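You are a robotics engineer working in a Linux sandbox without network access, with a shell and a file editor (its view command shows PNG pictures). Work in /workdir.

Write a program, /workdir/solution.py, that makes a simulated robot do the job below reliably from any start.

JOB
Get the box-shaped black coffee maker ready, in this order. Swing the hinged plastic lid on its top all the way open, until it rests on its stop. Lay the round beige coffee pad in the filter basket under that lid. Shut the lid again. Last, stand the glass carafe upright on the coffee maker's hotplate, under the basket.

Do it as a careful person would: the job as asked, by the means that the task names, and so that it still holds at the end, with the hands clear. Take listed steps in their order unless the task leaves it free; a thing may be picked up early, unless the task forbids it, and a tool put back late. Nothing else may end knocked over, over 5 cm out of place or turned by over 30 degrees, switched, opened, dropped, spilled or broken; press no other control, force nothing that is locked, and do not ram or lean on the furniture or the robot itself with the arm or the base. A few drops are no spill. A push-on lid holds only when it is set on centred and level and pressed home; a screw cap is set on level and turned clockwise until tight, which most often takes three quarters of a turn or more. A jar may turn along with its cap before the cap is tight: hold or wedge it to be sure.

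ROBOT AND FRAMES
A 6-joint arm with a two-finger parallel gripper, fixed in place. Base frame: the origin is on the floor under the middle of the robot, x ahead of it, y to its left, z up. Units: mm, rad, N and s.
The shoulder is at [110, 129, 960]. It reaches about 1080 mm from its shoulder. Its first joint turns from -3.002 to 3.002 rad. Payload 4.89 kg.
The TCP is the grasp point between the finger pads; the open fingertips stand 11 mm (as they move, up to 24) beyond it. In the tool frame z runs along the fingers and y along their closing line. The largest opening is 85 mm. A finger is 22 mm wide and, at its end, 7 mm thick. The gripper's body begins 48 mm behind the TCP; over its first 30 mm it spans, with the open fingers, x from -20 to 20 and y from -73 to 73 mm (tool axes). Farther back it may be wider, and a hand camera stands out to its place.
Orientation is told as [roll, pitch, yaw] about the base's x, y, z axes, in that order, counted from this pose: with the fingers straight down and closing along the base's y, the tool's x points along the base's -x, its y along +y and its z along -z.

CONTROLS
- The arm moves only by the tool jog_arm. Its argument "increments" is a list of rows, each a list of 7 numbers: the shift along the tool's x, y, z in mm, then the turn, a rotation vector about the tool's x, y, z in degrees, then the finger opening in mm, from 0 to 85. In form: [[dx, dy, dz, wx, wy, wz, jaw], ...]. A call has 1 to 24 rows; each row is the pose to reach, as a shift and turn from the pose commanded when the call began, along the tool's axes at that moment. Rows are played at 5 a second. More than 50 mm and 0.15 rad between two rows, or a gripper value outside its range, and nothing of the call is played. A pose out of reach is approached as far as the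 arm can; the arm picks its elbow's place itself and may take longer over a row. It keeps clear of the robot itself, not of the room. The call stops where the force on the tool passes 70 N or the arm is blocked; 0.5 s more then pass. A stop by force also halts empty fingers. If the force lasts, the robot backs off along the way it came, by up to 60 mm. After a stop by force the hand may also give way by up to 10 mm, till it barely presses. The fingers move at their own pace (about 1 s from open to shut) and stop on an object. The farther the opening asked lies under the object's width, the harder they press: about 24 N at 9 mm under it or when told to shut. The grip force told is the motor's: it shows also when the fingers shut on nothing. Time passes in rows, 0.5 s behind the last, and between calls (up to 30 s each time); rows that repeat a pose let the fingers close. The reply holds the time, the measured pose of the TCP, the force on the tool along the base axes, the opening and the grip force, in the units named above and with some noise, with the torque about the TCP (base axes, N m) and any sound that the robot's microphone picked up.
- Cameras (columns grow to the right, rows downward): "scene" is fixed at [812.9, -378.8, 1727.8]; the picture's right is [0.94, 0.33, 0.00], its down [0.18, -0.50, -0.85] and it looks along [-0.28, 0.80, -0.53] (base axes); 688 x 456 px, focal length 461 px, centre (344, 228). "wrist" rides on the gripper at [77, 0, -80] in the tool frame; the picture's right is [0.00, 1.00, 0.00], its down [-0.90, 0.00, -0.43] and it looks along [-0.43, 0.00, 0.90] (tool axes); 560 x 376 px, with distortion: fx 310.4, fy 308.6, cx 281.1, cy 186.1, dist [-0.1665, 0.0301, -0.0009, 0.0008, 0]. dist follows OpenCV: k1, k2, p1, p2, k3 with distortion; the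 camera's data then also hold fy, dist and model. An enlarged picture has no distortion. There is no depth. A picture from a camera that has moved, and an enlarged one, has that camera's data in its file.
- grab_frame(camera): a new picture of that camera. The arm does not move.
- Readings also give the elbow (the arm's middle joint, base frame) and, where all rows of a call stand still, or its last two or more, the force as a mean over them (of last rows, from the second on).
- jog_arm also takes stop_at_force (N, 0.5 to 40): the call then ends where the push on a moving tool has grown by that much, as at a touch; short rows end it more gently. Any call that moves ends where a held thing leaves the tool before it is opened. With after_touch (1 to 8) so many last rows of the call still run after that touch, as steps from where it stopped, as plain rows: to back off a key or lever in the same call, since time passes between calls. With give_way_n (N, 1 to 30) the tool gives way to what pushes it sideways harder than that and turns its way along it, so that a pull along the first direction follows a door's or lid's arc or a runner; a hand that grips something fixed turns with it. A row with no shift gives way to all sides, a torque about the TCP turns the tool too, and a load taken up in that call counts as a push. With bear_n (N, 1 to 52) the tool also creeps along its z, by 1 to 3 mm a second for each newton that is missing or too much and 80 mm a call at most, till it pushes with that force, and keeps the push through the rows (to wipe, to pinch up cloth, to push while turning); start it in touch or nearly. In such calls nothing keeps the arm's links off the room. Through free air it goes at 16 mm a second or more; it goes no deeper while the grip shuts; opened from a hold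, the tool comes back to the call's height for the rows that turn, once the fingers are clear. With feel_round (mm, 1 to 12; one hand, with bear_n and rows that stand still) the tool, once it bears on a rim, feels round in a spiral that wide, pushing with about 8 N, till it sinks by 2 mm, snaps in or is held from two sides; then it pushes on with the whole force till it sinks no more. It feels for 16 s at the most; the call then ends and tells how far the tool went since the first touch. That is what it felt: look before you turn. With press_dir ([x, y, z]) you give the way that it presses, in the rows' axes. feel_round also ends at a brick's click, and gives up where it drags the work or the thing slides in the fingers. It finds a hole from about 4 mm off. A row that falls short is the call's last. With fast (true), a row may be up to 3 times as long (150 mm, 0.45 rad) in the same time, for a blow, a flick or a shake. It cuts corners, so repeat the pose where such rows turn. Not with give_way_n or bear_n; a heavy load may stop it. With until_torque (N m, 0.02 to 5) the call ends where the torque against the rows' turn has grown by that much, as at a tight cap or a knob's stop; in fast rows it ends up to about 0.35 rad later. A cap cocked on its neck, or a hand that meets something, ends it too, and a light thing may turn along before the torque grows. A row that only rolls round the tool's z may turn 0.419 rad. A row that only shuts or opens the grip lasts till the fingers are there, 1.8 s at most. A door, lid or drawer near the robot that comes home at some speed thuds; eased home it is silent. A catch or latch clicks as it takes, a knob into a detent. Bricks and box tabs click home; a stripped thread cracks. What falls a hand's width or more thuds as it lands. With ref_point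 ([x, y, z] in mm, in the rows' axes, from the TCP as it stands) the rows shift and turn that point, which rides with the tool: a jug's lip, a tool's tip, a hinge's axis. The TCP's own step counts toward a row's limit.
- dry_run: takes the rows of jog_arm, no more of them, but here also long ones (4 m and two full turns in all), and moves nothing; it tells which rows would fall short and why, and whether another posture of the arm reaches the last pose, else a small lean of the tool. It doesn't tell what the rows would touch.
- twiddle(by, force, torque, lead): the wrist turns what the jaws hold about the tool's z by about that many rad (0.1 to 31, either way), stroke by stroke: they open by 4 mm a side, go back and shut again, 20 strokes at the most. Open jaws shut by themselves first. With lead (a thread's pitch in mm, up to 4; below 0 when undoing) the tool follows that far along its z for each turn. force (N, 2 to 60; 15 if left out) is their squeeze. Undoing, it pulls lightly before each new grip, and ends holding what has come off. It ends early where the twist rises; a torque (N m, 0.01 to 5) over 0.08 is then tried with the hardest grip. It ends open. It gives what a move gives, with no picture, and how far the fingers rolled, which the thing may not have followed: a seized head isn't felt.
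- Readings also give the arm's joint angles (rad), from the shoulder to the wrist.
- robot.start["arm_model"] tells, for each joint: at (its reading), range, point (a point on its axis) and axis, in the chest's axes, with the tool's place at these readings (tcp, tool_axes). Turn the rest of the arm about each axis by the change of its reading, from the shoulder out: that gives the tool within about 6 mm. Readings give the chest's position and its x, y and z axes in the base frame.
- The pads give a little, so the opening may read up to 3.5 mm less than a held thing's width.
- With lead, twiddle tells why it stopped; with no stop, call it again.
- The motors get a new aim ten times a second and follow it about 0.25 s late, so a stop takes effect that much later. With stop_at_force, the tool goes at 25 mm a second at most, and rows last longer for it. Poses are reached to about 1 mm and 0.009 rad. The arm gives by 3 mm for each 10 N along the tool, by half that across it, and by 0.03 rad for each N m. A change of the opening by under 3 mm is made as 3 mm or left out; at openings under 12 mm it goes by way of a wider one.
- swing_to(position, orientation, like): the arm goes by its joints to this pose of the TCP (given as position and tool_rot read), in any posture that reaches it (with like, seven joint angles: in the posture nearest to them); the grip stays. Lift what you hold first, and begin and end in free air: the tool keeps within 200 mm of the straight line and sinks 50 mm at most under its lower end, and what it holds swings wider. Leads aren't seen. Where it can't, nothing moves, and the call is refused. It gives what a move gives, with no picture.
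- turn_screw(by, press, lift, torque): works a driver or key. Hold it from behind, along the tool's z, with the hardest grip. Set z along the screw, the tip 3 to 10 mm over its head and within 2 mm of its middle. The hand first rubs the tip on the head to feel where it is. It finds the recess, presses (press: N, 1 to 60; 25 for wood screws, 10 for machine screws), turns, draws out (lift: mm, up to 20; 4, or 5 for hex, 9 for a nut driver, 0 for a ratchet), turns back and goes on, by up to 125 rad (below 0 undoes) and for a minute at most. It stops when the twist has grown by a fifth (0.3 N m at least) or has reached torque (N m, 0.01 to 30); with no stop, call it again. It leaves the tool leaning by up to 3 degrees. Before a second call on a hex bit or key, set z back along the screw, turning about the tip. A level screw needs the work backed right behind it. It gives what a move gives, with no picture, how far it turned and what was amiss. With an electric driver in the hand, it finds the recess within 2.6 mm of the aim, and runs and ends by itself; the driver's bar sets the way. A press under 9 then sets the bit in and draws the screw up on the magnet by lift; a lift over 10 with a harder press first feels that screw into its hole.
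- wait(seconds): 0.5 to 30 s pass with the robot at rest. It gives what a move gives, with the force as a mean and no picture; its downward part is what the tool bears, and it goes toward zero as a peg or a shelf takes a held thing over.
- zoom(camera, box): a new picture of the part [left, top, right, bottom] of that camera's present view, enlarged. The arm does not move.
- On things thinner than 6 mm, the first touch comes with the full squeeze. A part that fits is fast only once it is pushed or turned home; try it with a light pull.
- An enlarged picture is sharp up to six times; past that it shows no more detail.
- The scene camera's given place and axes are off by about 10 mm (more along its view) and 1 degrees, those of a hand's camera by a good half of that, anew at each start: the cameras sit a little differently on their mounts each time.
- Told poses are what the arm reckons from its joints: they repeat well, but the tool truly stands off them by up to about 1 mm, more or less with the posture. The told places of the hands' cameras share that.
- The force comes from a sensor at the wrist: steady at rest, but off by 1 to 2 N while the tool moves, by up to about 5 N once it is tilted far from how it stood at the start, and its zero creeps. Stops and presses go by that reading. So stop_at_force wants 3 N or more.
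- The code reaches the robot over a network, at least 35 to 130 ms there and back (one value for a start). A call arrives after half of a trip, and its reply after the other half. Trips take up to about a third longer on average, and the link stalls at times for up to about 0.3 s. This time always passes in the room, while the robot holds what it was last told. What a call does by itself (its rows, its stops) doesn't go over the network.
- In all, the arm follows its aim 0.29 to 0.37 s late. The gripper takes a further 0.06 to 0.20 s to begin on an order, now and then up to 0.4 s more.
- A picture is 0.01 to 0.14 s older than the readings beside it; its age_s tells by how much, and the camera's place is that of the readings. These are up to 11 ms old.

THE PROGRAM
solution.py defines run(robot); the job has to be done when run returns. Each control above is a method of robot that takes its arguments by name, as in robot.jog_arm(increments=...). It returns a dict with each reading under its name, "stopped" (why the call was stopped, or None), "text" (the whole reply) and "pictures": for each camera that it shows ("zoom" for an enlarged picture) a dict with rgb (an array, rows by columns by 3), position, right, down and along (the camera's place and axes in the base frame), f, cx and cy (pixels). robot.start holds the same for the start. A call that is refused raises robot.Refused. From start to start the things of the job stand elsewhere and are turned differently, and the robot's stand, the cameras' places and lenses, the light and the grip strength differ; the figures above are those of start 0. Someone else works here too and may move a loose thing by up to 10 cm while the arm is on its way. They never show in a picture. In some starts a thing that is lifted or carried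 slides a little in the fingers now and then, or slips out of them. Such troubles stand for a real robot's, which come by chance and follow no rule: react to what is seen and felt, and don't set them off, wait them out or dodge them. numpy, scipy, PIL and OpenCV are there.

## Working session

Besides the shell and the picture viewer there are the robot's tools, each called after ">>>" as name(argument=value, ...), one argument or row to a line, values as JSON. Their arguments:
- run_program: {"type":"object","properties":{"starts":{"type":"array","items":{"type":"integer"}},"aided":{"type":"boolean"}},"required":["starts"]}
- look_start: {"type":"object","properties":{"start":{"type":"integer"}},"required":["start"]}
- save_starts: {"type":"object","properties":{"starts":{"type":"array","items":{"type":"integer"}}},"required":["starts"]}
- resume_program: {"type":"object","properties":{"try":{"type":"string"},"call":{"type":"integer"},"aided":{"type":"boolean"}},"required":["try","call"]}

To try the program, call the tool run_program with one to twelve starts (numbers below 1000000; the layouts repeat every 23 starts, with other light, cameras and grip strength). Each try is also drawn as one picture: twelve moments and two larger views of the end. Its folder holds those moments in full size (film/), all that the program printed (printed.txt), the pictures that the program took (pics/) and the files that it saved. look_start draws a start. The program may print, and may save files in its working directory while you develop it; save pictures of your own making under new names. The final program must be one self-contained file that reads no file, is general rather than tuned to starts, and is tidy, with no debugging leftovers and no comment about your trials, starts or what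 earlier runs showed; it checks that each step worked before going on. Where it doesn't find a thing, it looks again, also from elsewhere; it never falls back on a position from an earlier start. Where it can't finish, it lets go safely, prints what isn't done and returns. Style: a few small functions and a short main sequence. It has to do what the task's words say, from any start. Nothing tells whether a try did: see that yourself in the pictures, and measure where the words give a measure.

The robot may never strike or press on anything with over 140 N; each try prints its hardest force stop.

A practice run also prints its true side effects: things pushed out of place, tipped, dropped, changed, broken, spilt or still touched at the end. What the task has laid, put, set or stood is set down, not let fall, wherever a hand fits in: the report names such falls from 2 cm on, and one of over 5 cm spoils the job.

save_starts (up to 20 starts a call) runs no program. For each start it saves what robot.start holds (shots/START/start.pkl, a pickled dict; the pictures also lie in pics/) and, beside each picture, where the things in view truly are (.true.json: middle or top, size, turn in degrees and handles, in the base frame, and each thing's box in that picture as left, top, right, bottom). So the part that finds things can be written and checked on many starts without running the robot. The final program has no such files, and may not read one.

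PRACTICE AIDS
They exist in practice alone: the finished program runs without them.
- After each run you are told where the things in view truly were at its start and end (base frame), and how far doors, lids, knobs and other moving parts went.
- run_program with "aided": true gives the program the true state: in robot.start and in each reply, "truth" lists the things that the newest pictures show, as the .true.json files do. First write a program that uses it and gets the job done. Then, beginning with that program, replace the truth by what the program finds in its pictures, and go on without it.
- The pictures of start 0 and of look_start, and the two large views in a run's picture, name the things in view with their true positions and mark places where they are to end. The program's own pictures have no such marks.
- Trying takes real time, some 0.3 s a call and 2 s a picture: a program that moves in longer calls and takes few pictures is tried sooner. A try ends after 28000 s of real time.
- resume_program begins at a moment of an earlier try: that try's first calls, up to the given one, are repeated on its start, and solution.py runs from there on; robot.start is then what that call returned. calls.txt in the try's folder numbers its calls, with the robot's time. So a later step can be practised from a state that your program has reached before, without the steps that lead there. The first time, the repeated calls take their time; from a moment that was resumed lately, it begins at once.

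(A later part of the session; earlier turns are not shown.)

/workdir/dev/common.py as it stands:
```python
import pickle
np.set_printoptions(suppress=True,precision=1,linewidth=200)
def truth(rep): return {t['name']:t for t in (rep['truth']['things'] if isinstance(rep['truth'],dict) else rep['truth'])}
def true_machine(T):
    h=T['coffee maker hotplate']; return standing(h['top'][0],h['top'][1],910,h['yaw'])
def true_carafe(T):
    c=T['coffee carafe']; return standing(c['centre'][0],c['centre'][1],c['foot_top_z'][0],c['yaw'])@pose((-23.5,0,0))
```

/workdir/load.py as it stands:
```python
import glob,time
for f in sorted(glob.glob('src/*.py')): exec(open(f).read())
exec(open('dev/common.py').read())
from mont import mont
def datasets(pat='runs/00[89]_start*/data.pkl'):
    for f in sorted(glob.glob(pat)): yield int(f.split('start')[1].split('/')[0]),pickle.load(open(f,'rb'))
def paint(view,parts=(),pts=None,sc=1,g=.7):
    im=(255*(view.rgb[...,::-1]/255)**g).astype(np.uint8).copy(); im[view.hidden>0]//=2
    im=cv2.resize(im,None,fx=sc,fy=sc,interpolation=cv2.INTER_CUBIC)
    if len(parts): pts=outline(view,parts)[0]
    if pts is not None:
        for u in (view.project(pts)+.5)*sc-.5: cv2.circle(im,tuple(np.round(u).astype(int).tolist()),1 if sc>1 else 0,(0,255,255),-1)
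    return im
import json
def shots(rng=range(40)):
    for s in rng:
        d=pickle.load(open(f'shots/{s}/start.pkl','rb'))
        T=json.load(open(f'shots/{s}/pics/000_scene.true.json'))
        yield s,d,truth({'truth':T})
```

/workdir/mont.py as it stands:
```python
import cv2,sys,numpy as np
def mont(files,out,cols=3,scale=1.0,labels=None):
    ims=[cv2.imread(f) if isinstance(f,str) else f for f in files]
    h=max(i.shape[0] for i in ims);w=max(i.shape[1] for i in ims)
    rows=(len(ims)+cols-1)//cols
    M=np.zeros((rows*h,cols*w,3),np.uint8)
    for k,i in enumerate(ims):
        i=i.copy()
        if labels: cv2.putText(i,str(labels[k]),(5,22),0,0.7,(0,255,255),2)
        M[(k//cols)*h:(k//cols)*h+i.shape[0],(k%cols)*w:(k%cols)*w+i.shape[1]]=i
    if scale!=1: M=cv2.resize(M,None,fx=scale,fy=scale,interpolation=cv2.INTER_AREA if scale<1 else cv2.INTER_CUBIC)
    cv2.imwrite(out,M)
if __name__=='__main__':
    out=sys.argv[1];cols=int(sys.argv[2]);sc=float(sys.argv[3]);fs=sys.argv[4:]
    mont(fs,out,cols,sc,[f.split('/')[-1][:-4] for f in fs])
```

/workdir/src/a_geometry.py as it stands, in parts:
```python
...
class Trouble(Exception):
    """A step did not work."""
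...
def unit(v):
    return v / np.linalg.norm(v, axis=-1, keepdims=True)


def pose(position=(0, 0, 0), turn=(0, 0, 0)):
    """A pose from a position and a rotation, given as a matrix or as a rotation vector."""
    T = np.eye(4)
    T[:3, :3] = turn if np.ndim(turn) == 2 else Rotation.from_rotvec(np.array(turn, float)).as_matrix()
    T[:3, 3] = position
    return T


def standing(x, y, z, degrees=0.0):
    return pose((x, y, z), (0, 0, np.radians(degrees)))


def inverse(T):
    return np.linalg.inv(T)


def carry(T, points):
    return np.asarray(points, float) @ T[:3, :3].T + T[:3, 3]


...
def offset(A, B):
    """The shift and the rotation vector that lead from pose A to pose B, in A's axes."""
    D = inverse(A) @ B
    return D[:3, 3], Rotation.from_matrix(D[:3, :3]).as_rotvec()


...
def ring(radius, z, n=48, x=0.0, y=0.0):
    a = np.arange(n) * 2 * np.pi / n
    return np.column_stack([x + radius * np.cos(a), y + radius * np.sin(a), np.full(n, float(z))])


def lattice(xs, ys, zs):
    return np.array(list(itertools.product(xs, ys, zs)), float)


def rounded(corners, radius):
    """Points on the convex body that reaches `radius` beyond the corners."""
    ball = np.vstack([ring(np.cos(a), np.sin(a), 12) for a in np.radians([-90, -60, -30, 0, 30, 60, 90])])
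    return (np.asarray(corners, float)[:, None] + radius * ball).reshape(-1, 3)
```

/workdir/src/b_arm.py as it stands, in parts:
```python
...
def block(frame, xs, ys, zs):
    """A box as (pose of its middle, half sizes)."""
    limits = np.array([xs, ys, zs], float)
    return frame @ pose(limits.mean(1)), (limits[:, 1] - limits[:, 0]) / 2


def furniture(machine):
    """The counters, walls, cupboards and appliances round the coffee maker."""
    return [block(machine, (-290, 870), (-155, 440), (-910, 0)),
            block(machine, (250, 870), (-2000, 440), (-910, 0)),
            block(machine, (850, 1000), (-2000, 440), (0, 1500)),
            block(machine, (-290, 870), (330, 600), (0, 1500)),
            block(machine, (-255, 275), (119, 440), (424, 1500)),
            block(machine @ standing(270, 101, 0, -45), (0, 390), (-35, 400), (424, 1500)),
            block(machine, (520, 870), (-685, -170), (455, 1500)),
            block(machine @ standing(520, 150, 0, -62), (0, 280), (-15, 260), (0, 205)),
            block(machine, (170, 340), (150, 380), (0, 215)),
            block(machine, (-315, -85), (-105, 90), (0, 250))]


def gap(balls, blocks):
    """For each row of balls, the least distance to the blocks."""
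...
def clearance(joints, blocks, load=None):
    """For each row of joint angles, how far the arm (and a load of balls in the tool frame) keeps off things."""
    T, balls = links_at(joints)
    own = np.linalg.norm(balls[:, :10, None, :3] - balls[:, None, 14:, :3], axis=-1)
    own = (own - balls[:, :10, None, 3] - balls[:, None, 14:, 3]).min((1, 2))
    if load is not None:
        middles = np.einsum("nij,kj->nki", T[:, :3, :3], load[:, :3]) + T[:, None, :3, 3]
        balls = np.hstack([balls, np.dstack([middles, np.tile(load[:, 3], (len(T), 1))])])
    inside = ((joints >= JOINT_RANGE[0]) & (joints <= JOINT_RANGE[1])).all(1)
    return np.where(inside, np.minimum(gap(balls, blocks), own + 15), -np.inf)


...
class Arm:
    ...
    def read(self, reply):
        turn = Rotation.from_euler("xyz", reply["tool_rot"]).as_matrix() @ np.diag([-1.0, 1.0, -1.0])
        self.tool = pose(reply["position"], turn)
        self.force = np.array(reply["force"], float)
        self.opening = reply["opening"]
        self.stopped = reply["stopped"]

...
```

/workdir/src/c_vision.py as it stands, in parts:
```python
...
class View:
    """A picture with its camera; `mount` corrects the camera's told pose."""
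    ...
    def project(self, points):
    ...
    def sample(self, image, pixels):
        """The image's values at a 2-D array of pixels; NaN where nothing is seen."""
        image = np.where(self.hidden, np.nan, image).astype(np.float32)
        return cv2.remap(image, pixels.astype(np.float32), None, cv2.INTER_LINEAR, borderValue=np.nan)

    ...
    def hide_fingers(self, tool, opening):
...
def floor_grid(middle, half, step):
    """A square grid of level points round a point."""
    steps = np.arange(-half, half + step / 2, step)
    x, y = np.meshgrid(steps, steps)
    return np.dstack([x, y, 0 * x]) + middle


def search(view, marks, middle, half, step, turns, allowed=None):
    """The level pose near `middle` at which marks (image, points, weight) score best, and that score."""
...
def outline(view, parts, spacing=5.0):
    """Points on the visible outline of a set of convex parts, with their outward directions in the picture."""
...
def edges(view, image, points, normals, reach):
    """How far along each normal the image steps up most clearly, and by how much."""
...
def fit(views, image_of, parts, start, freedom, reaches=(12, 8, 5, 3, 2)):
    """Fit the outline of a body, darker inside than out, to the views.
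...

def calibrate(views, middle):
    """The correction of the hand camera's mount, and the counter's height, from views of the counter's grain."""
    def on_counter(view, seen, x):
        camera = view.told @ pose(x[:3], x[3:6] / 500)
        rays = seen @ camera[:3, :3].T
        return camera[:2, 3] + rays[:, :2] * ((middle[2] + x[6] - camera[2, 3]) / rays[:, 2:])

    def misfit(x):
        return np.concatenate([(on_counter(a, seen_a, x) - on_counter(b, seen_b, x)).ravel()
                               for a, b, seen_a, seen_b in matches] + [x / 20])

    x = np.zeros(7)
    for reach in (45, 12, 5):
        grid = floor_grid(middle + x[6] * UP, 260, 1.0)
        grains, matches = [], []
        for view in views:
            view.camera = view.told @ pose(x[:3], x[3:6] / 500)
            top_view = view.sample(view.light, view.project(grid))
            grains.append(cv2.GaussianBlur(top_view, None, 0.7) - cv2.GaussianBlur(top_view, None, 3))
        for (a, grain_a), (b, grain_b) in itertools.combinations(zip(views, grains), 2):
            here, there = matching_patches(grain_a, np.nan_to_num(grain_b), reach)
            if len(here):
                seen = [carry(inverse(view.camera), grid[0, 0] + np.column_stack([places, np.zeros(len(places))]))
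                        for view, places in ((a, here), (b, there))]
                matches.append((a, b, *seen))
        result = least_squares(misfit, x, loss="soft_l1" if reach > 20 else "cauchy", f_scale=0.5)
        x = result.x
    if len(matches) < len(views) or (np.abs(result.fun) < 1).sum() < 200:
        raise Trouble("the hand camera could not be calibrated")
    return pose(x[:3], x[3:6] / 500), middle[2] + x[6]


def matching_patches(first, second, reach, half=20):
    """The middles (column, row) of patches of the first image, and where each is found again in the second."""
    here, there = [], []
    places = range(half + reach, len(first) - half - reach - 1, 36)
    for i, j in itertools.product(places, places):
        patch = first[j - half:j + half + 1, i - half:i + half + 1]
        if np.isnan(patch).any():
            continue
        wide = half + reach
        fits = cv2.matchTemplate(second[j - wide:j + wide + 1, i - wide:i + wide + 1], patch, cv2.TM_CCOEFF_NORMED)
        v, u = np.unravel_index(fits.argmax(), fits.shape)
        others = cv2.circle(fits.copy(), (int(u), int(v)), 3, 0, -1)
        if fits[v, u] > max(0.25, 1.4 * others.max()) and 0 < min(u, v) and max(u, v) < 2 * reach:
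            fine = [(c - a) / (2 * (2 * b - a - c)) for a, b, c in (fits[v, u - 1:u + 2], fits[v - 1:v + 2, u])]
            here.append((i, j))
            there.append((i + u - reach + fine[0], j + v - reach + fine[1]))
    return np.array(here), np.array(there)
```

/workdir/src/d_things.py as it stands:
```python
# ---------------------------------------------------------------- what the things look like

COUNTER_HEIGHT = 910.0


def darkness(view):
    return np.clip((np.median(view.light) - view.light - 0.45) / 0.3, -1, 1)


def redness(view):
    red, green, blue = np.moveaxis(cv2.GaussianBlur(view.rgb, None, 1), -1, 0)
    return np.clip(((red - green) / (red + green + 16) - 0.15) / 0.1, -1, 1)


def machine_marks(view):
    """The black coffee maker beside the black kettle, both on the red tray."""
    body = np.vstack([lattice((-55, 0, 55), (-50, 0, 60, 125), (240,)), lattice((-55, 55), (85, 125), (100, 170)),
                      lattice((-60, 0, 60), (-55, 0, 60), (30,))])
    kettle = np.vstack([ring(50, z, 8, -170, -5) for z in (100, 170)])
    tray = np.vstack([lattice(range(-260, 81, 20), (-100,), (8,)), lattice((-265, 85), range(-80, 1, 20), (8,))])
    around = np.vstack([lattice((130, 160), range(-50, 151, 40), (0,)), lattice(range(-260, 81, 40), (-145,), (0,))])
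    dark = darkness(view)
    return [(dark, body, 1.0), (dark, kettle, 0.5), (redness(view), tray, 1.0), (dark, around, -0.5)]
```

>>> resume_program(
  try="010_start13",
  call=2,
)

```text
start 13: the program ran to its end; ended at 6 s after 11 calls; force stops 0; side effects: none; picture: runs/013_start13/film.png
truly, at the start (base frame, mm): coffee maker lid middle [618.0, -392.0, 1152.0], turned to -0.0 degrees (shut 0.0, open 88.0); coffee pad middle [104.0, -706.0, 918.0], turned 169.0 degrees; coffee carafe middle [160.0, -940.0, 966.0], turned 116.0 degrees; coffee maker hotplate top [582.0, -392.0, 948.0], turned -90.0 degrees; kettle lid middle [577.0, -219.0, 1130.0], turned to -0.0 degrees (shut 0.0, open 82.0)
truly, at the end (base frame, mm): coffee maker lid middle [618.0, -392.0, 1152.0], turned to -0.0 degrees (shut 0.0, open 88.0); coffee pad middle [104.0, -706.0, 918.0], turned 169.0 degrees; coffee carafe middle [160.0, -940.0, 966.0], turned 116.0 degrees; coffee maker hotplate top [582.0, -392.0, 948.0], turned -90.0 degrees; kettle lid middle [577.0, -219.0, 1130.0], turned to -0.0 degrees (shut 0.0, open 82.0); mug middle [745.0, -207.0, 1399.0], turned 90.0 degrees; mug middle [759.0, -309.0, 1399.0], turned 10.0 degrees; kettle middle [582.0, -192.0, 1029.0], turned 82.0 degrees
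truly, parts that move: coffee maker lid turns from 0 (shut) to 88 (open) degrees: -0 at the start, -0 to -0 on the way, -0 at the end; kettle lid turns from 0 (shut) to 82 (open) degrees: -0 at the start, -0 to -0 on the way, -0 at the end
-70 every row is in reach
-60 every row is in reach
-50 every row is in reach
-40 every row is in reach
-30 ([[-80.0, -30.0], [-85.0, -30.0]], 12, "the arm would meet the robot's body")
-20 ([[-100.0, -20.0], [-105.0, -20.0]], 8, "the arm would meet the robot's body")
-10 ([[-110.0, -10.0], [-115.0, -10.0]], 6, "the arm would meet the robot's body")
0 ([[-120.0, 0.0], [-125.0, 0.0]], 4, "the arm would meet the robot's body")
15 ([[-115.0, 15.0], [-120.0, 15.0]], 5, "the arm would meet the robot's body")
30 ([[-115.0, 30.0], [-120.0, 30.0]], 5, "the arm would meet the robot's body")
```

```bash
cd /workdir; python3 - <<'EOF'
s=open('src/b_arm.py').read()
s=s.replace('''def furniture(machine):''','''ROBOT_BODY = [block(np.eye(4), (-155, -85), (-205, -135), (0, 1500)),
              block(np.eye(4), (-200, 30), (-250, -60), (1460, 1640)),
              block(np.eye(4), (-170, 200), (-210, 170), (0, 800))]


def furniture(machine):''')
s=s.replace("np.minimum(gap(balls, blocks), own + 15)","np.minimum(gap(balls, blocks + ROBOT_BODY), own + 15)")
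open('src/b_arm.py','w').write(s)
EOF
cat >> src/d_things.py <<'EOF'


HINGE = np.array([0.0, 140.0, 248.0])


def hinged(degrees):
    """The motion of the lid, in the coffee maker's frame, when it swings open by an angle."""
    return pose(HINGE, (-np.radians(degrees), 0, 0)) @ pose(-HINGE)


def lid_parts(degrees):
    return [carry(hinged(degrees), lattice((-68, 68), (-64, 140), (238, 246))),
            carry(hinged(degrees), lattice((-24, 24), (-82, -60), (240, 246)))]


MACHINE_PARTS = [lattice((-73, 73), (-68, 140), (12, 36)), lattice((-66, 66), (72, 140), (36, 235)),
                 np.vstack([ring(62, 236), ring(59, 186), ring(44, 176)])]
EOF
cat >> load.py <<'EOF'
def views_of(s,d,names,cal=None):
    cal=cal or pickle.load(open('cal.pkl','rb')); out=[]
    for k in names:
        if k in d['pics']:
            p,tool,T=d['pics'][k]; v=View(p,cal[s]); v.hide_fingers(tool,85); out.append(v)
    return out
D10='runs/010_start*/data.pkl'
EOF
cat > t.py <<'EOF'
exec(open('load.py').read())
ims=[]
for s,d in datasets(D10):
    if s not in (1,22): continue
    M=true_machine(d['truth'])
    for v in views_of(s,d,['m0z','m1z','m2z']): ims.append(paint(v,[carry(M,p) for p in MACHINE_PARTS+lid_parts(0)],sc=1.2,g=.55))
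mont(ims,'v/a.png',3)
EOF
python3 t.py
```

```text
(no output)
```

View /workdir/v/a.png

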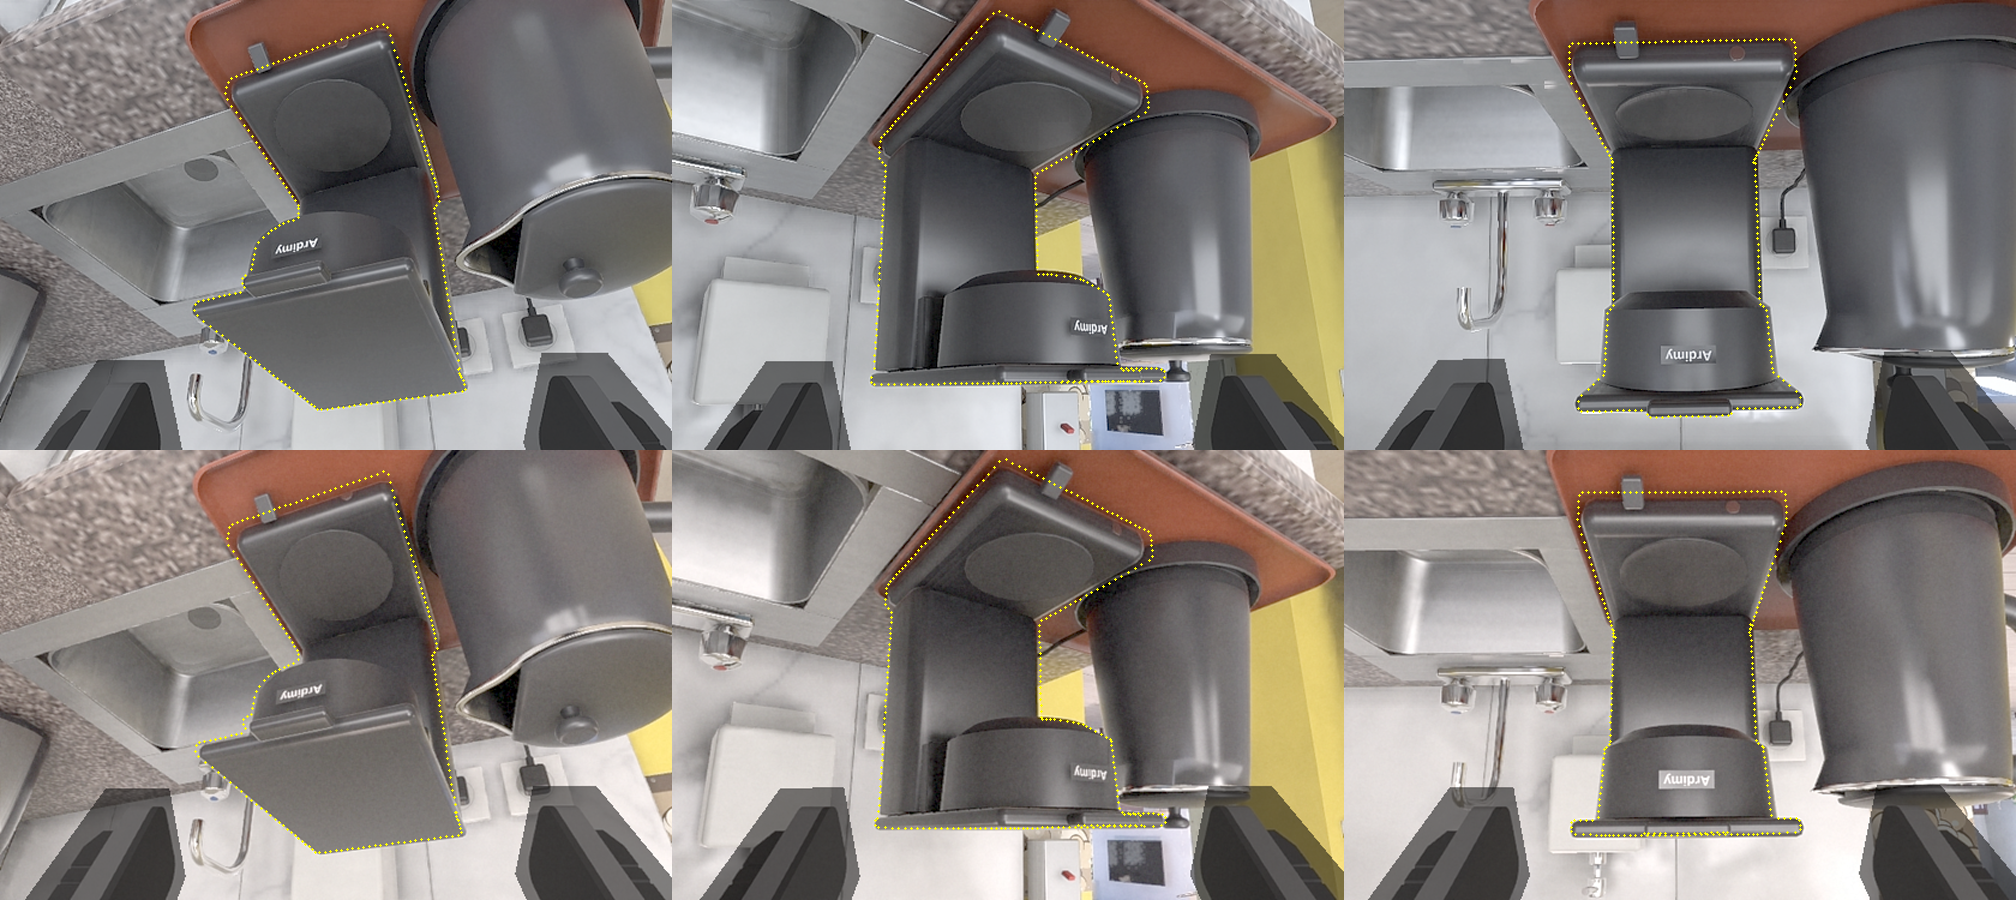

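```bash
cd /workdir; cat >> load.py <<'EOF'
def fit_params(make,p0,cases,image_of,reaches=(5,3,2),prior=0.3):
    p=np.array(p0,float)
    for reach in reaches:
        E=[]
        parts=make(p)
        for v,T in cases:
            pts,n=outline(v,[carry(T,q) for q in parts])
            if not len(pts): E.append(np.zeros((0,2))); continue
            sh,st=edges(v,image_of(v),pts,n,int(reach*v.focal[0]/np.linalg.norm(T[:3,3]-v.camera[:3,3]))+2)
            E.append((v.project(pts)+sh[:,None]*n)[st>.15])
        def res(p):
            parts=make(p); out=[]
            for (v,T),e in zip(cases,E):
                ds=[]
                for q in parts:
                    u=v.project(carry(T,q)); h=u[cv2.convexHull(u.astype(np.float32),returnPoints=False)[:,0]]
                    a=np.roll(h,-1,0)-h; n=unit(np.c_[a[:,1],-a[:,0]]+1e-12)
                    ds.append((e@n.T-(h*n).sum(1)).max(1))
                out.append(np.min(ds,0))
            return np.concatenate(out+[(p-p0)*prior])
        r=least_squares(res,p,loss='cauchy',f_scale=1,diff_step=None,x_scale=1,max_nfev=8); p=r.x
        print(p,np.median(np.abs(r.fun)).round(2))
    return p
EOF
cat > t.py <<'EOF'
exec(open('load.py').read())
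cases=[]
for s,d in datasets(D10):
    if s==13: continue
    cases+=[(v,true_machine(d['truth'])) for v in views_of(s,d,['m0z','m1z','m2z'])]
def make(p):
    return [rounded(lattice((-p[0],p[0]),(p[1],132),(p[2],p[3])),8),rounded(lattice((-p[4],p[4]),(p[5],p[6]),(40,230)),5),np.vstack([ring(p[7],236),ring(p[8],p[9]),ring(p[10],p[11])]),
      rounded(lattice((-p[12],p[12]),(p[13],p[14]),(p[15],p[16])),3),rounded(lattice((-p[17],p[17]),(p[18],-60),(p[19],)),3)]
red=lambda v: np.log(v.rgb[...,0]+8)
fit_params(make,[64,-60,20,28,61,77,135,62,59,186,44,176,65,-61,137,241,243,21,-79,243],cases,red)
EOF
time python3 t.py
```

```text
[ 63.3 -56.   15.   26.2  62.1  76.9 130.9  64.1  59.4 185.3  43.1 174.2  66.1 -61.4 137.5 240.4 244.1  20.4 -78.7 243.9] 1.05
[ 62.6 -55.5  14.5  26.2  62.1  77.  130.9  64.3  59.5 185.7  44.3 174.4  66.2 -61.3 137.5 240.4 244.1  20.9 -78.6 243.9] 0.98
[ 61.6 -55.   14.   26.8  62.2  77.3 130.8  64.3  59.6 185.7  44.2 174.4  66.2 -61.3 137.5 240.4 244.1  21.  -78.3 244. ] 0.93
real	0m9.363s
user	0m11.539s
sys	0m0.080s
```

```bash
cd /workdir; cat > t.py <<'EOF'
exec(open('load.py').read())
cases=[]; DS=[(s,d) for s,d in datasets(D10) if s!=13]
def make(p):
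    return [rounded(lattice((-p[0],p[0]),(p[1],132),(p[2],p[3])),8),rounded(lattice((-p[4],p[4]),(p[5],p[6]),(40,230)),5),np.vstack([ring(p[7],236,y=p[20]),ring(p[8],p[9],y=p[20]),ring(p[10],p[11],y=p[20])]),
      rounded(lattice((-p[12],p[12]),(p[13],p[14]),(p[15],p[16])),3),rounded(lattice((-p[17],p[17]),(p[18],-60),(p[19],)),3)]
red=lambda v: np.log(v.rgb[...,0]+8)
p=np.array([61.6,-55,14,26.8,62.2,77.3,130.8,64.3,59.6,185.7,44.2,174.4,66.2,-61.3,137.5,240.4,244.1,21,-78.3,244,0])
rng=np.random.default_rng(0)
for it in range(2):
  cases=[]
  for s,d in DS:
    M=true_machine(d['truth']); vs=views_of(s,d,['m0z','m1z','m2z']); t=time.time()
    E,sh=fit(vs,red,make(p),M@standing(*rng.normal(size=2)*6,0,rng.normal()*2),(15,15,3,0,0,.08))
    a,b=offset(M,E); print(s,a,np.degrees(b[2]).round(2),round(sh,2),round(time.time()-t,1))
    cases+=[(v,E) for v in vs]
  if it==0: p=fit_params(make,p,cases,red,(3,2))
EOF
time python3 t.py
```

```text
1 [ 0.6 -1.1 -0.3] -0.15 0.84 0.1
15 [-0.  -0.6 -0.1] -0.23 0.83 0.1
16 [ 1.2  0.9 -0.1] -0.02 0.78 0.1
19 [-1.7  0.3  1.1] -0.03 0.87 0.1
21 [-0.6 -0.8  0.1] -0.14 0.77 0.2
22 [-0.5  3.1  0.1] -0.07 0.85 0.1
3 [-1.6  1.3 -1.2] 0.2 0.87 0.1
5 [-0.6 -1.8  0.3] -0.07 0.81 0.1
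6 [-0.3  2.1 -0.1] -0.26 0.85 0.1
[ 62.2 -55.5  14.3  25.9  62.4  77.9 130.1  65.4  60.7 185.   45.  173.8  66.3 -61.  137.3 240.4 244.2  21.2 -78.5 243.9   2.6] 0.47
[ 62.2 -55.5  14.3  25.8  62.4  78.  130.   65.4  60.8 185.   45.1 173.8  66.3 -61.  137.2 240.4 244.2  21.4 -78.3 243.9   2.6] 0.46
1 [ 0.3 -1.2 -0.2] -0.24 0.89 0.1
15 [-0.3 -0.5 -0.1] -0.31 0.86 0.1
16 [ 0.9  0.9 -0.1] -0.08 0.81 0.1
19 [-2.   0.3  1.1] -0.1 0.88 0.1
21 [-1.1 -0.8  0.2] -0.24 0.82 0.1
22 [-0.8  3.   0.2] -0.19 0.89 0.1
3 [-1.8  1.2 -1.2] 0.17 0.88 0.1
5 [-1.  -1.8  0.3] -0.2 0.87 0.1
6 [-0.5  2.  -0. ] -0.3 0.87 0.1
real	0m9.560s
user	0m10.433s
sys	0m0.299s
```

```bash
cd /workdir; python3 - <<'EOF'
s=open('src/c_vision.py').read()
a=s.index('def calibrate'); b=s.index('def matching_patches')
s=s[:a]+'''def calibrate(views, middle):
    """The correction of the hand camera's mount that makes the counter's grain agree between views."""
    def mount(x):
        return pose(x[:3], x[3:] / 500)

    def on_counter(camera, seen):
        rays = seen @ camera[:3, :3].T
        return camera[:2, 3] + rays[:, :2] * ((middle[2] - camera[2, 3]) / rays[:, 2:])

    def misfit(x):
        gaps = [on_counter(a.told @ mount(x), seen_a) - on_counter(b.told @ mount(x), seen_b)
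                for a, b, seen_a, seen_b in matches]
        return np.concatenate([np.ravel(part) for part in [*gaps, x / 20]])

    x, grid = np.zeros(6), floor_grid(middle, 260, 1.0)
    for reach in (45, 12, 5):
        grains, matches = [], []
        for view in views:
            view.camera = view.told @ mount(x)
            top_view = view.sample(view.light, view.project(grid))
            grains.append(cv2.GaussianBlur(top_view, None, 0.7) - cv2.GaussianBlur(top_view, None, 3))
        for (a, grain_a), (b, grain_b) in itertools.combinations(zip(views, grains), 2):
            here, there = matching_patches(grain_a, np.nan_to_num(grain_b), reach)
            if len(here):
                matches.append((a, b, carry(inverse(a.camera), grid[0, 0] + here),
                                carry(inverse(b.camera), grid[0, 0] + there)))
        result = least_squares(misfit, x, loss="soft_l1" if reach > 20 else "cauchy", f_scale=0.5)
        x = result.x
    if len(matches) < len(views) or (np.abs(result.fun) < 1).sum() < 200:
        raise Trouble("the hand camera could not be calibrated")
    return mount(x)


'''+s[b:]
s=s.replace("here.append((i, j))","here.append((i, j, 0))").replace("j + v - reach + fine[1]))","j + v - reach + fine[1], 0))").replace("The middles (column, row) of","The middles (column, row, 0) of")
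open('src/c_vision.py','w').write(s)
s=open('src/d_things.py').read()
a=s.index('def lid_parts')
s=s[:a]+'''def lid_parts(degrees):
    plate = rounded(lattice((-66.3, 66.3), (-61, 137), (240.4, 244.2)), 3)
    tab = rounded(lattice((-21.3, 21.3), (-78.4, -60), (243.9,)), 3)
    return [carry(hinged(degrees), part) for part in (plate, tab)]


BASKET = np.array([0.0, 2.6, 236.0])
MACHINE_PARTS = [rounded(lattice((-62.2, 62.2), (-55.5, 132), (14.3, 25.8)), 8),
                 rounded(lattice((-62.4, 62.4), (78, 130), (40, 230)), 5),
                 np.vstack([ring(65.4, 0), ring(60.8, -51), ring(45, -62)]) + BASKET]


def red_light(view):
    return np.log(view.rgb[..., 0] + 8)
'''
open('src/d_things.py','w').write(s)
EOF
cat > t.py <<'EOF'
exec(open('load.py').read())
cal={}; rng=np.random.default_rng(0)
for s,d in datasets(D10):
    if s==13: continue
    M=true_machine(d['truth'])
    vs=views_of(s,d,[f'k{k}' for k in range(6)],{s:np.eye(4)})
    m=cal[s]=calibrate(vs,carry(M,(380,-330,0)))
    vs=views_of(s,d,['m0z','m1z','m2z'],cal)
    E,sh=fit(vs,red_light,MACHINE_PARTS+lid_parts(0),M@standing(*rng.normal(size=2)*6,0,rng.normal()*2),(15,15,3,0,0,.08))
    a,b=offset(M,E); print(s,m[:3,3],a,np.degrees(b[2]).round(2),round(sh,2))
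    v=views_of(s,d,['h'],{s:np.eye(4)})[0]
    E,sc=search(v,machine_marks(v),M[:3,3]+(40,30,0),200,8,range(0,360,4)); a,b=offset(M,E); print('     coarse',a[:2],np.degrees(b[2]).round(),round(sc,2))
pickle.dump(cal,open('cal.pkl','wb'))
EOF
time python3 t.py
```

```text
1 [-1.7 -3.8  7.7] [ 0.2 -0.9 -0.4] -0.22 0.89
     coarse [ -8. -10.] 0.0 2.5
15 [-2.  -1.4 -0.8] [-0.3 -0.3 -0.2] -0.29 0.86
     coarse [-4.2  4.2] 1.0 2.45
16 [1.3 4.6 5.4] [ 0.8  1.3 -0.3] -0.04 0.81
     coarse [ -8. -18.] 0.0 2.49
19 [ 3.  -5.7  7.2] [-2.   0.   1.3] -0.14 0.88
     coarse [  0. -18.] 0.0 2.44
21 [ 3.6  4.2 11.3] [-1.3 -0.1 -0.2] -0.2 0.83
     coarse [  0. -26.] 0.0 2.4
22 [-3.9  0.  -1.6] [-0.3  1.8  1. ] -0.14 0.85
     coarse [-4.2 15.6] 1.0 2.28
3 [ 5.2 -4.6  3.4] [-1.4  0.1 -0.5] -0.06 0.87
     coarse [  1.4 -24. ] 1.0 2.52
5 [-5.  -2.2  9.6] [-1.5 -0.1 -0.8] 0.03 0.85
     coarse [-15.6  -7.1] 1.0 2.56
6 [ 6.1 -3.3 -6. ] [-0.2  1.3  0.4] -0.43 0.87
     coarse [ -8. -10.] 0.0 2.54
real	0m21.121s
user	0m23.850s
sys	0m0.529s
```

```bash
cd /workdir; cat > t.py <<'EOF'
exec(open('load.py').read())
ims=[]
for s,d in datasets(D10):
    if s not in (1,3,5,16,19,21): continue
    C=true_carafe(d['truth'])
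    for v in views_of(s,d,['c0z','c1z']): ims.append(paint(v,pts=carry(C,np.vstack([ring(45,112,12),[[47,0,102],[85,0,101],[94,0,93],[97,0,38]]])),sc=.9,g=.55))
mont(ims,'v/a.png',4)
EOF
python3 t.py
```

```text
(no output)
```

View /workdir/v/a.png

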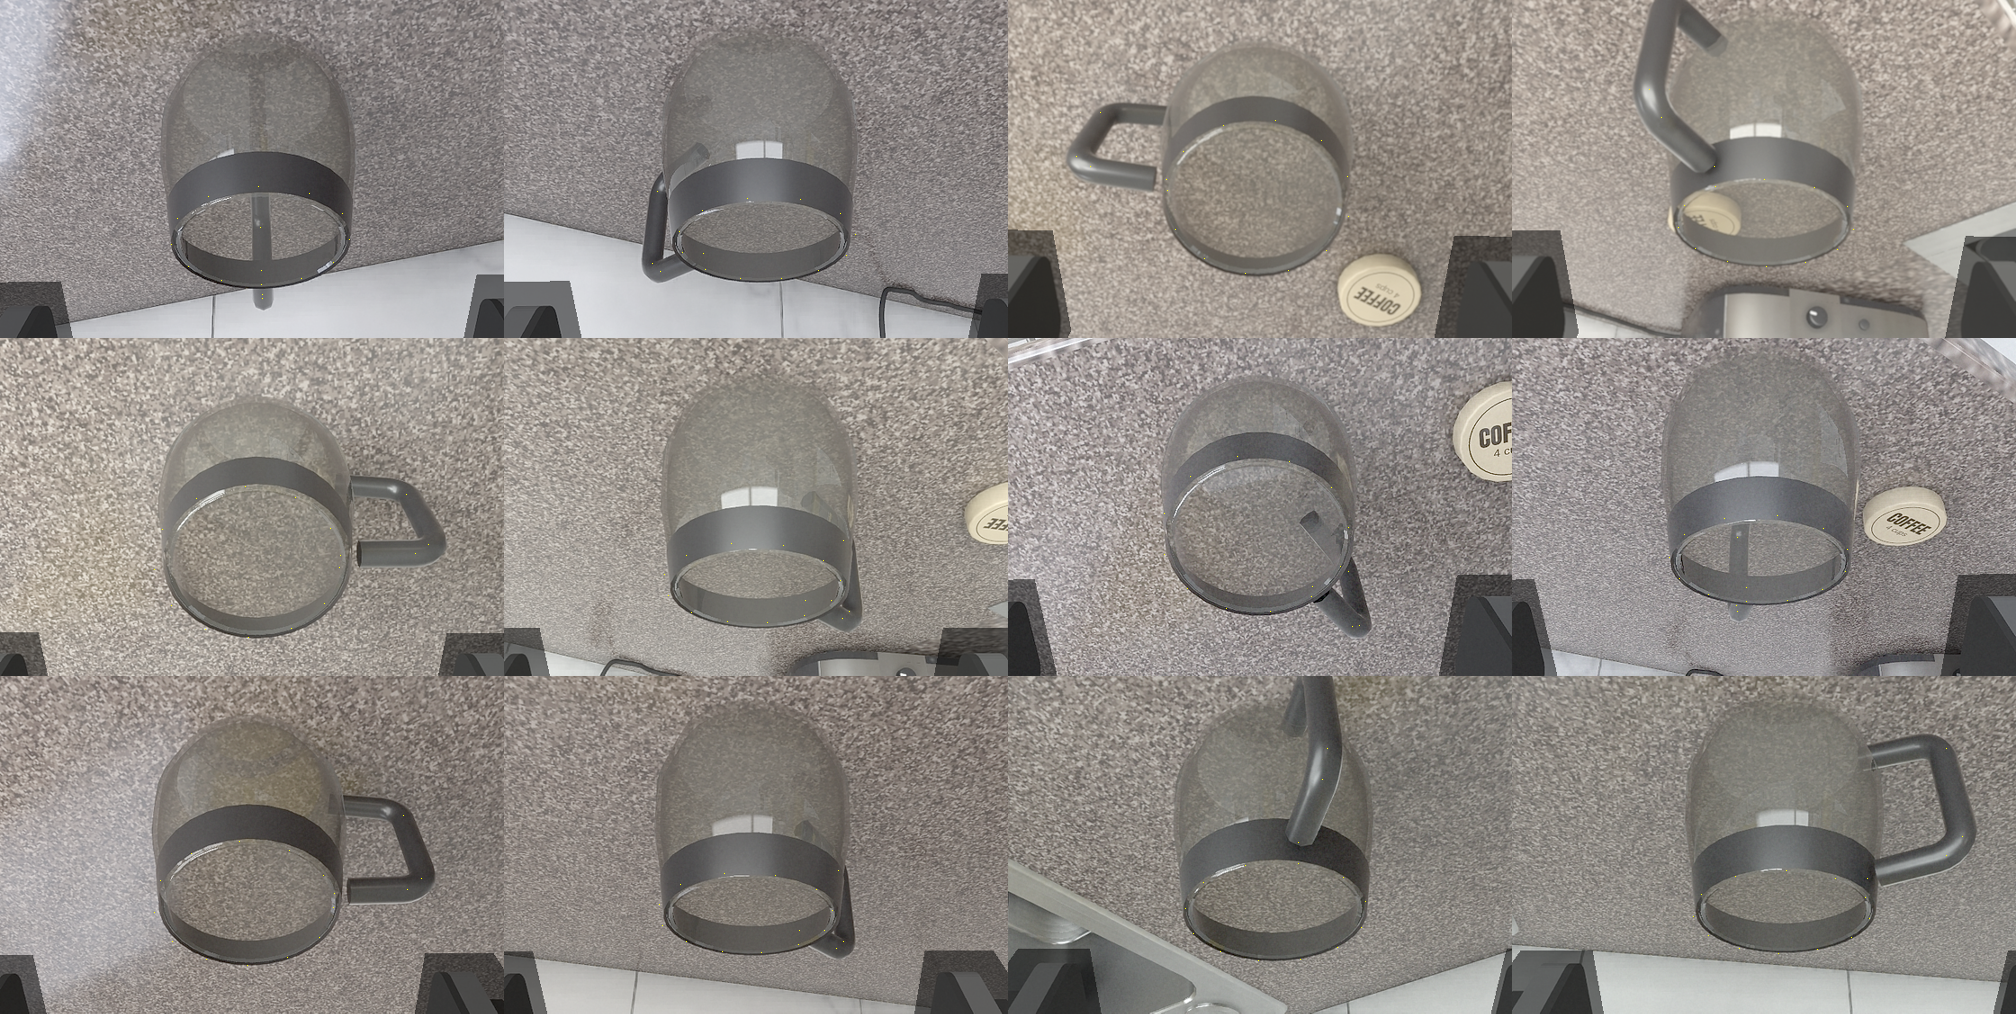

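```bash
cd /workdir; cat > t.py <<'EOF'
exec(open('load.py').read())
cases=[]; DS=[(s,d) for s,d in datasets(D10) if s!=13]
def grainy(view):
    grain=np.abs(view.light-cv2.medianBlur(view.light,5))
    return view.light+0.3*np.log(cv2.GaussianBlur(grain,None,1.2)+0.01)
def make(p):
    top,bot=ring(p[0],p[1],30),ring(p[2],p[3],30)
    band=[np.array([top[k],top[k-1],bot[k],bot[k-1]]) for k in range(30)]
    h=np.array([[47,0,p[4]],[p[5],0,p[6]],[p[7],0,p[8]],[p[9],0,p[10]],[p[11],0,p[12]],[56,0,p[13]]])
    return band+[rounded(h[k:k+2],p[14]) for k in range(5)]
p=np.array([45,112,49,90,102,85,101,94,93,97,38,88,30,29,6])
for s,d in DS: cases+=[(v,true_carafe(d['truth'])) for v in views_of(s,d,['c0z','c1z'])]
G={id(v):grainy(v) for v,_ in cases}
p=fit_params(make,p,cases,lambda v:G[id(v)],(4,3,2))
ims=[]
for v,C in cases[::3][:6]:
    ims.append(paint(v,[carry(C,q) for q in make(p)],sc=1.2,g=.55))
for v,C in cases[::3][:3]: ims.append(cv2.resize(cv2.cvtColor(np.clip((G[id(v)]-2)*100,0,255).astype(np.uint8),cv2.COLOR_GRAY2BGR),None,fx=1.2,fy=1.2))
mont(ims,'v/a.png',3)
EOF
time python3 t.py
```

```text
[ 44.4 113.9  48.7  92.3 100.8  85.2 100.7  94.4  94.1  94.3  38.7  85.6  30.   26.3   6.4] 1.8
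[ 44.4 114.   48.5  93.2 102.1  86.4 100.2  94.4  94.2  94.4  41.   86.5  30.3  25.8   6.4] 1.66
[ 44.4 114.   48.5  93.2 101.8  86.3 100.2  94.4  94.2  94.3  40.9  86.8  30.6  25.6   6.4] 1.51
real	0m20.095s
user	0m21.501s
sys	0m0.192s
```

View /workdir/v/a.png

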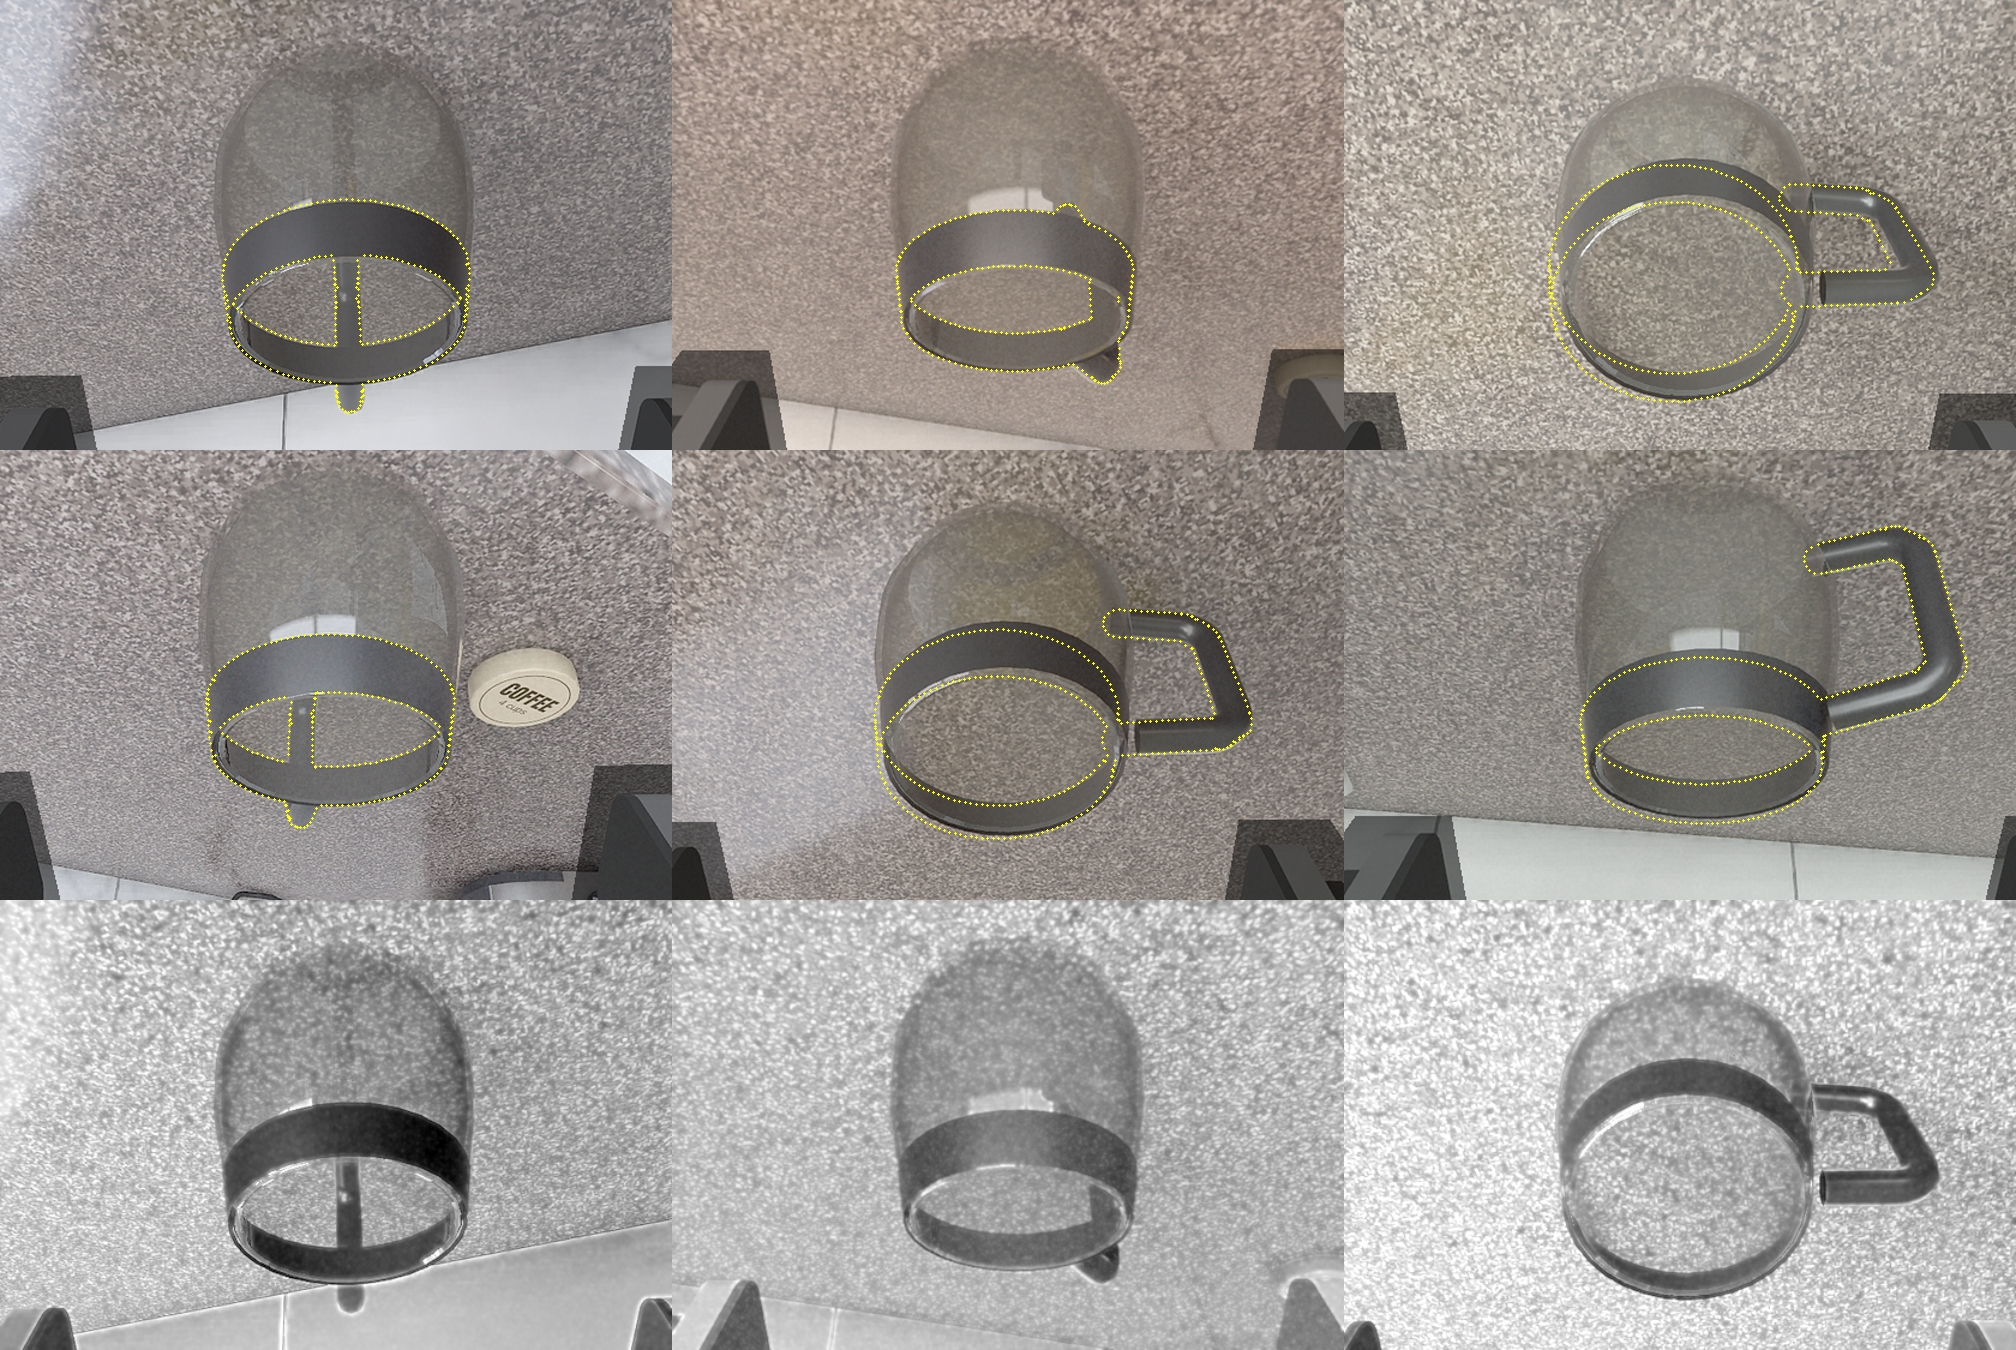

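```bash
cd /workdir; cat > t.py <<'EOF'
exec(open('load.py').read())
cases=[]; DS=[(s,d) for s,d in datasets(D10) if s!=13]
def grainy(view):
    grain=np.abs(view.light-cv2.medianBlur(view.light,5))
    return view.light+0.3*np.log(cv2.GaussianBlur(grain,None,1.2)+0.01)
def make(p):
    top,bot=ring(p[0],p[1],30,p[15]),ring(p[2],p[3],30,p[15])
    band=[np.array([top[k],top[k-1],bot[k],bot[k-1]]) for k in range(30)]
    h=np.array([[57,0,p[4]],[p[5],0,p[6]],[p[7],0,p[8]],[p[9],0,p[10]],[p[11],0,p[12]],[63,0,p[13]]])
    return band+[rounded(h[k:k+2],p[14]) for k in range(5)]
p=np.array([44.5,112,48.5,91,102,86,100,94,94,94,41,87,30,26,6.4,3])
for s,d in DS: cases+=[(v,true_carafe(d['truth'])) for v in views_of(s,d,['c0z','c1z'])]
G={id(v):grainy(v) for v,_ in cases}
p=fit_params(make,p,cases,lambda v:G[id(v)],(3,2))
rng=np.random.default_rng(0); cases=[]
for s,d in DS:
    C=true_carafe(d['truth']); vs=views_of(s,d,['c0z','c1z']); t=time.time()
    E,sh=fit(vs,grainy,make(p),C@standing(*rng.normal(size=2)*4,0,rng.normal()*4),(15,15,0,0,0,.2))
    a,b=offset(C,E); print(s,a,np.degrees(b[2]).round(2),round(sh,2),round(time.time()-t,1))
    cases+=[(v,E) for v in vs]
G={id(v):grainy(v) for v,_ in cases}
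p=fit_params(make,p,cases,lambda v:G[id(v)],(2,2))
print(d['truth']['coffee carafe'], d['truth']['coffee pad'])
EOF
time python3 t.py
```

```text
[ 45.2 112.8  49.4  92.1 101.   85.7 100.5  94.4  94.2  94.3  41.1  87.6  31.4  25.7   6.4   2.7] 1.2
[ 45.2 112.9  49.4  92.2 101.   85.6 100.5  94.4  94.2  94.3  41.3  87.7  31.4  25.8   6.5   2.6] 1.21
1 [0.7 0.  0. ] 0.34 0.93 0.1
15 [-0.4  0.2  0. ] -0.26 0.86 0.1
16 [-0.8  1.1  0. ] 0.18 0.85 0.1
19 [2.7 0.4 0. ] 0.13 0.77 0.1
21 [-0.4  0.7  0. ] 0.16 0.85 0.1
22 [1.4 2.3 0. ] -0.59 0.66 0.1
3 [0.6 1.7 0. ] -0.47 0.91 0.2
5 [-0.3  1.2  0. ] -0.33 0.89 0.1
6 [0.4 2.7 0. ] 0.06 0.92 0.1
[ 45.4 112.9  49.5  92.2 101.6  85.4 100.8  94.2  93.8  94.7  40.7  88.1  31.7  26.3   6.4   2.6] 0.4
[ 45.5 112.9  49.5  92.2 101.6  85.4 100.8  94.2  93.7  94.7  40.7  88.3  31.8  26.3   6.4   2.6] 0.4
{'name': 'coffee carafe', 'centre': [1023.0, 162.0, 966.0], 'size': [157.0, 110.0, 112.0], 'yaw': 30.0, 'tilt': 0, 'foot_top_z': [910.0, 1022.0]} {'name': 'coffee pad', 'centre': [824.0, 89.0, 918.0], 'size': [64.0, 62.0, 16.0], 'yaw': 0.0, 'tilt': 0, 'foot_top_z': [910.0, 926.0]}
real	0m24.441s
user	0m26.776s
sys	0m0.211s
```

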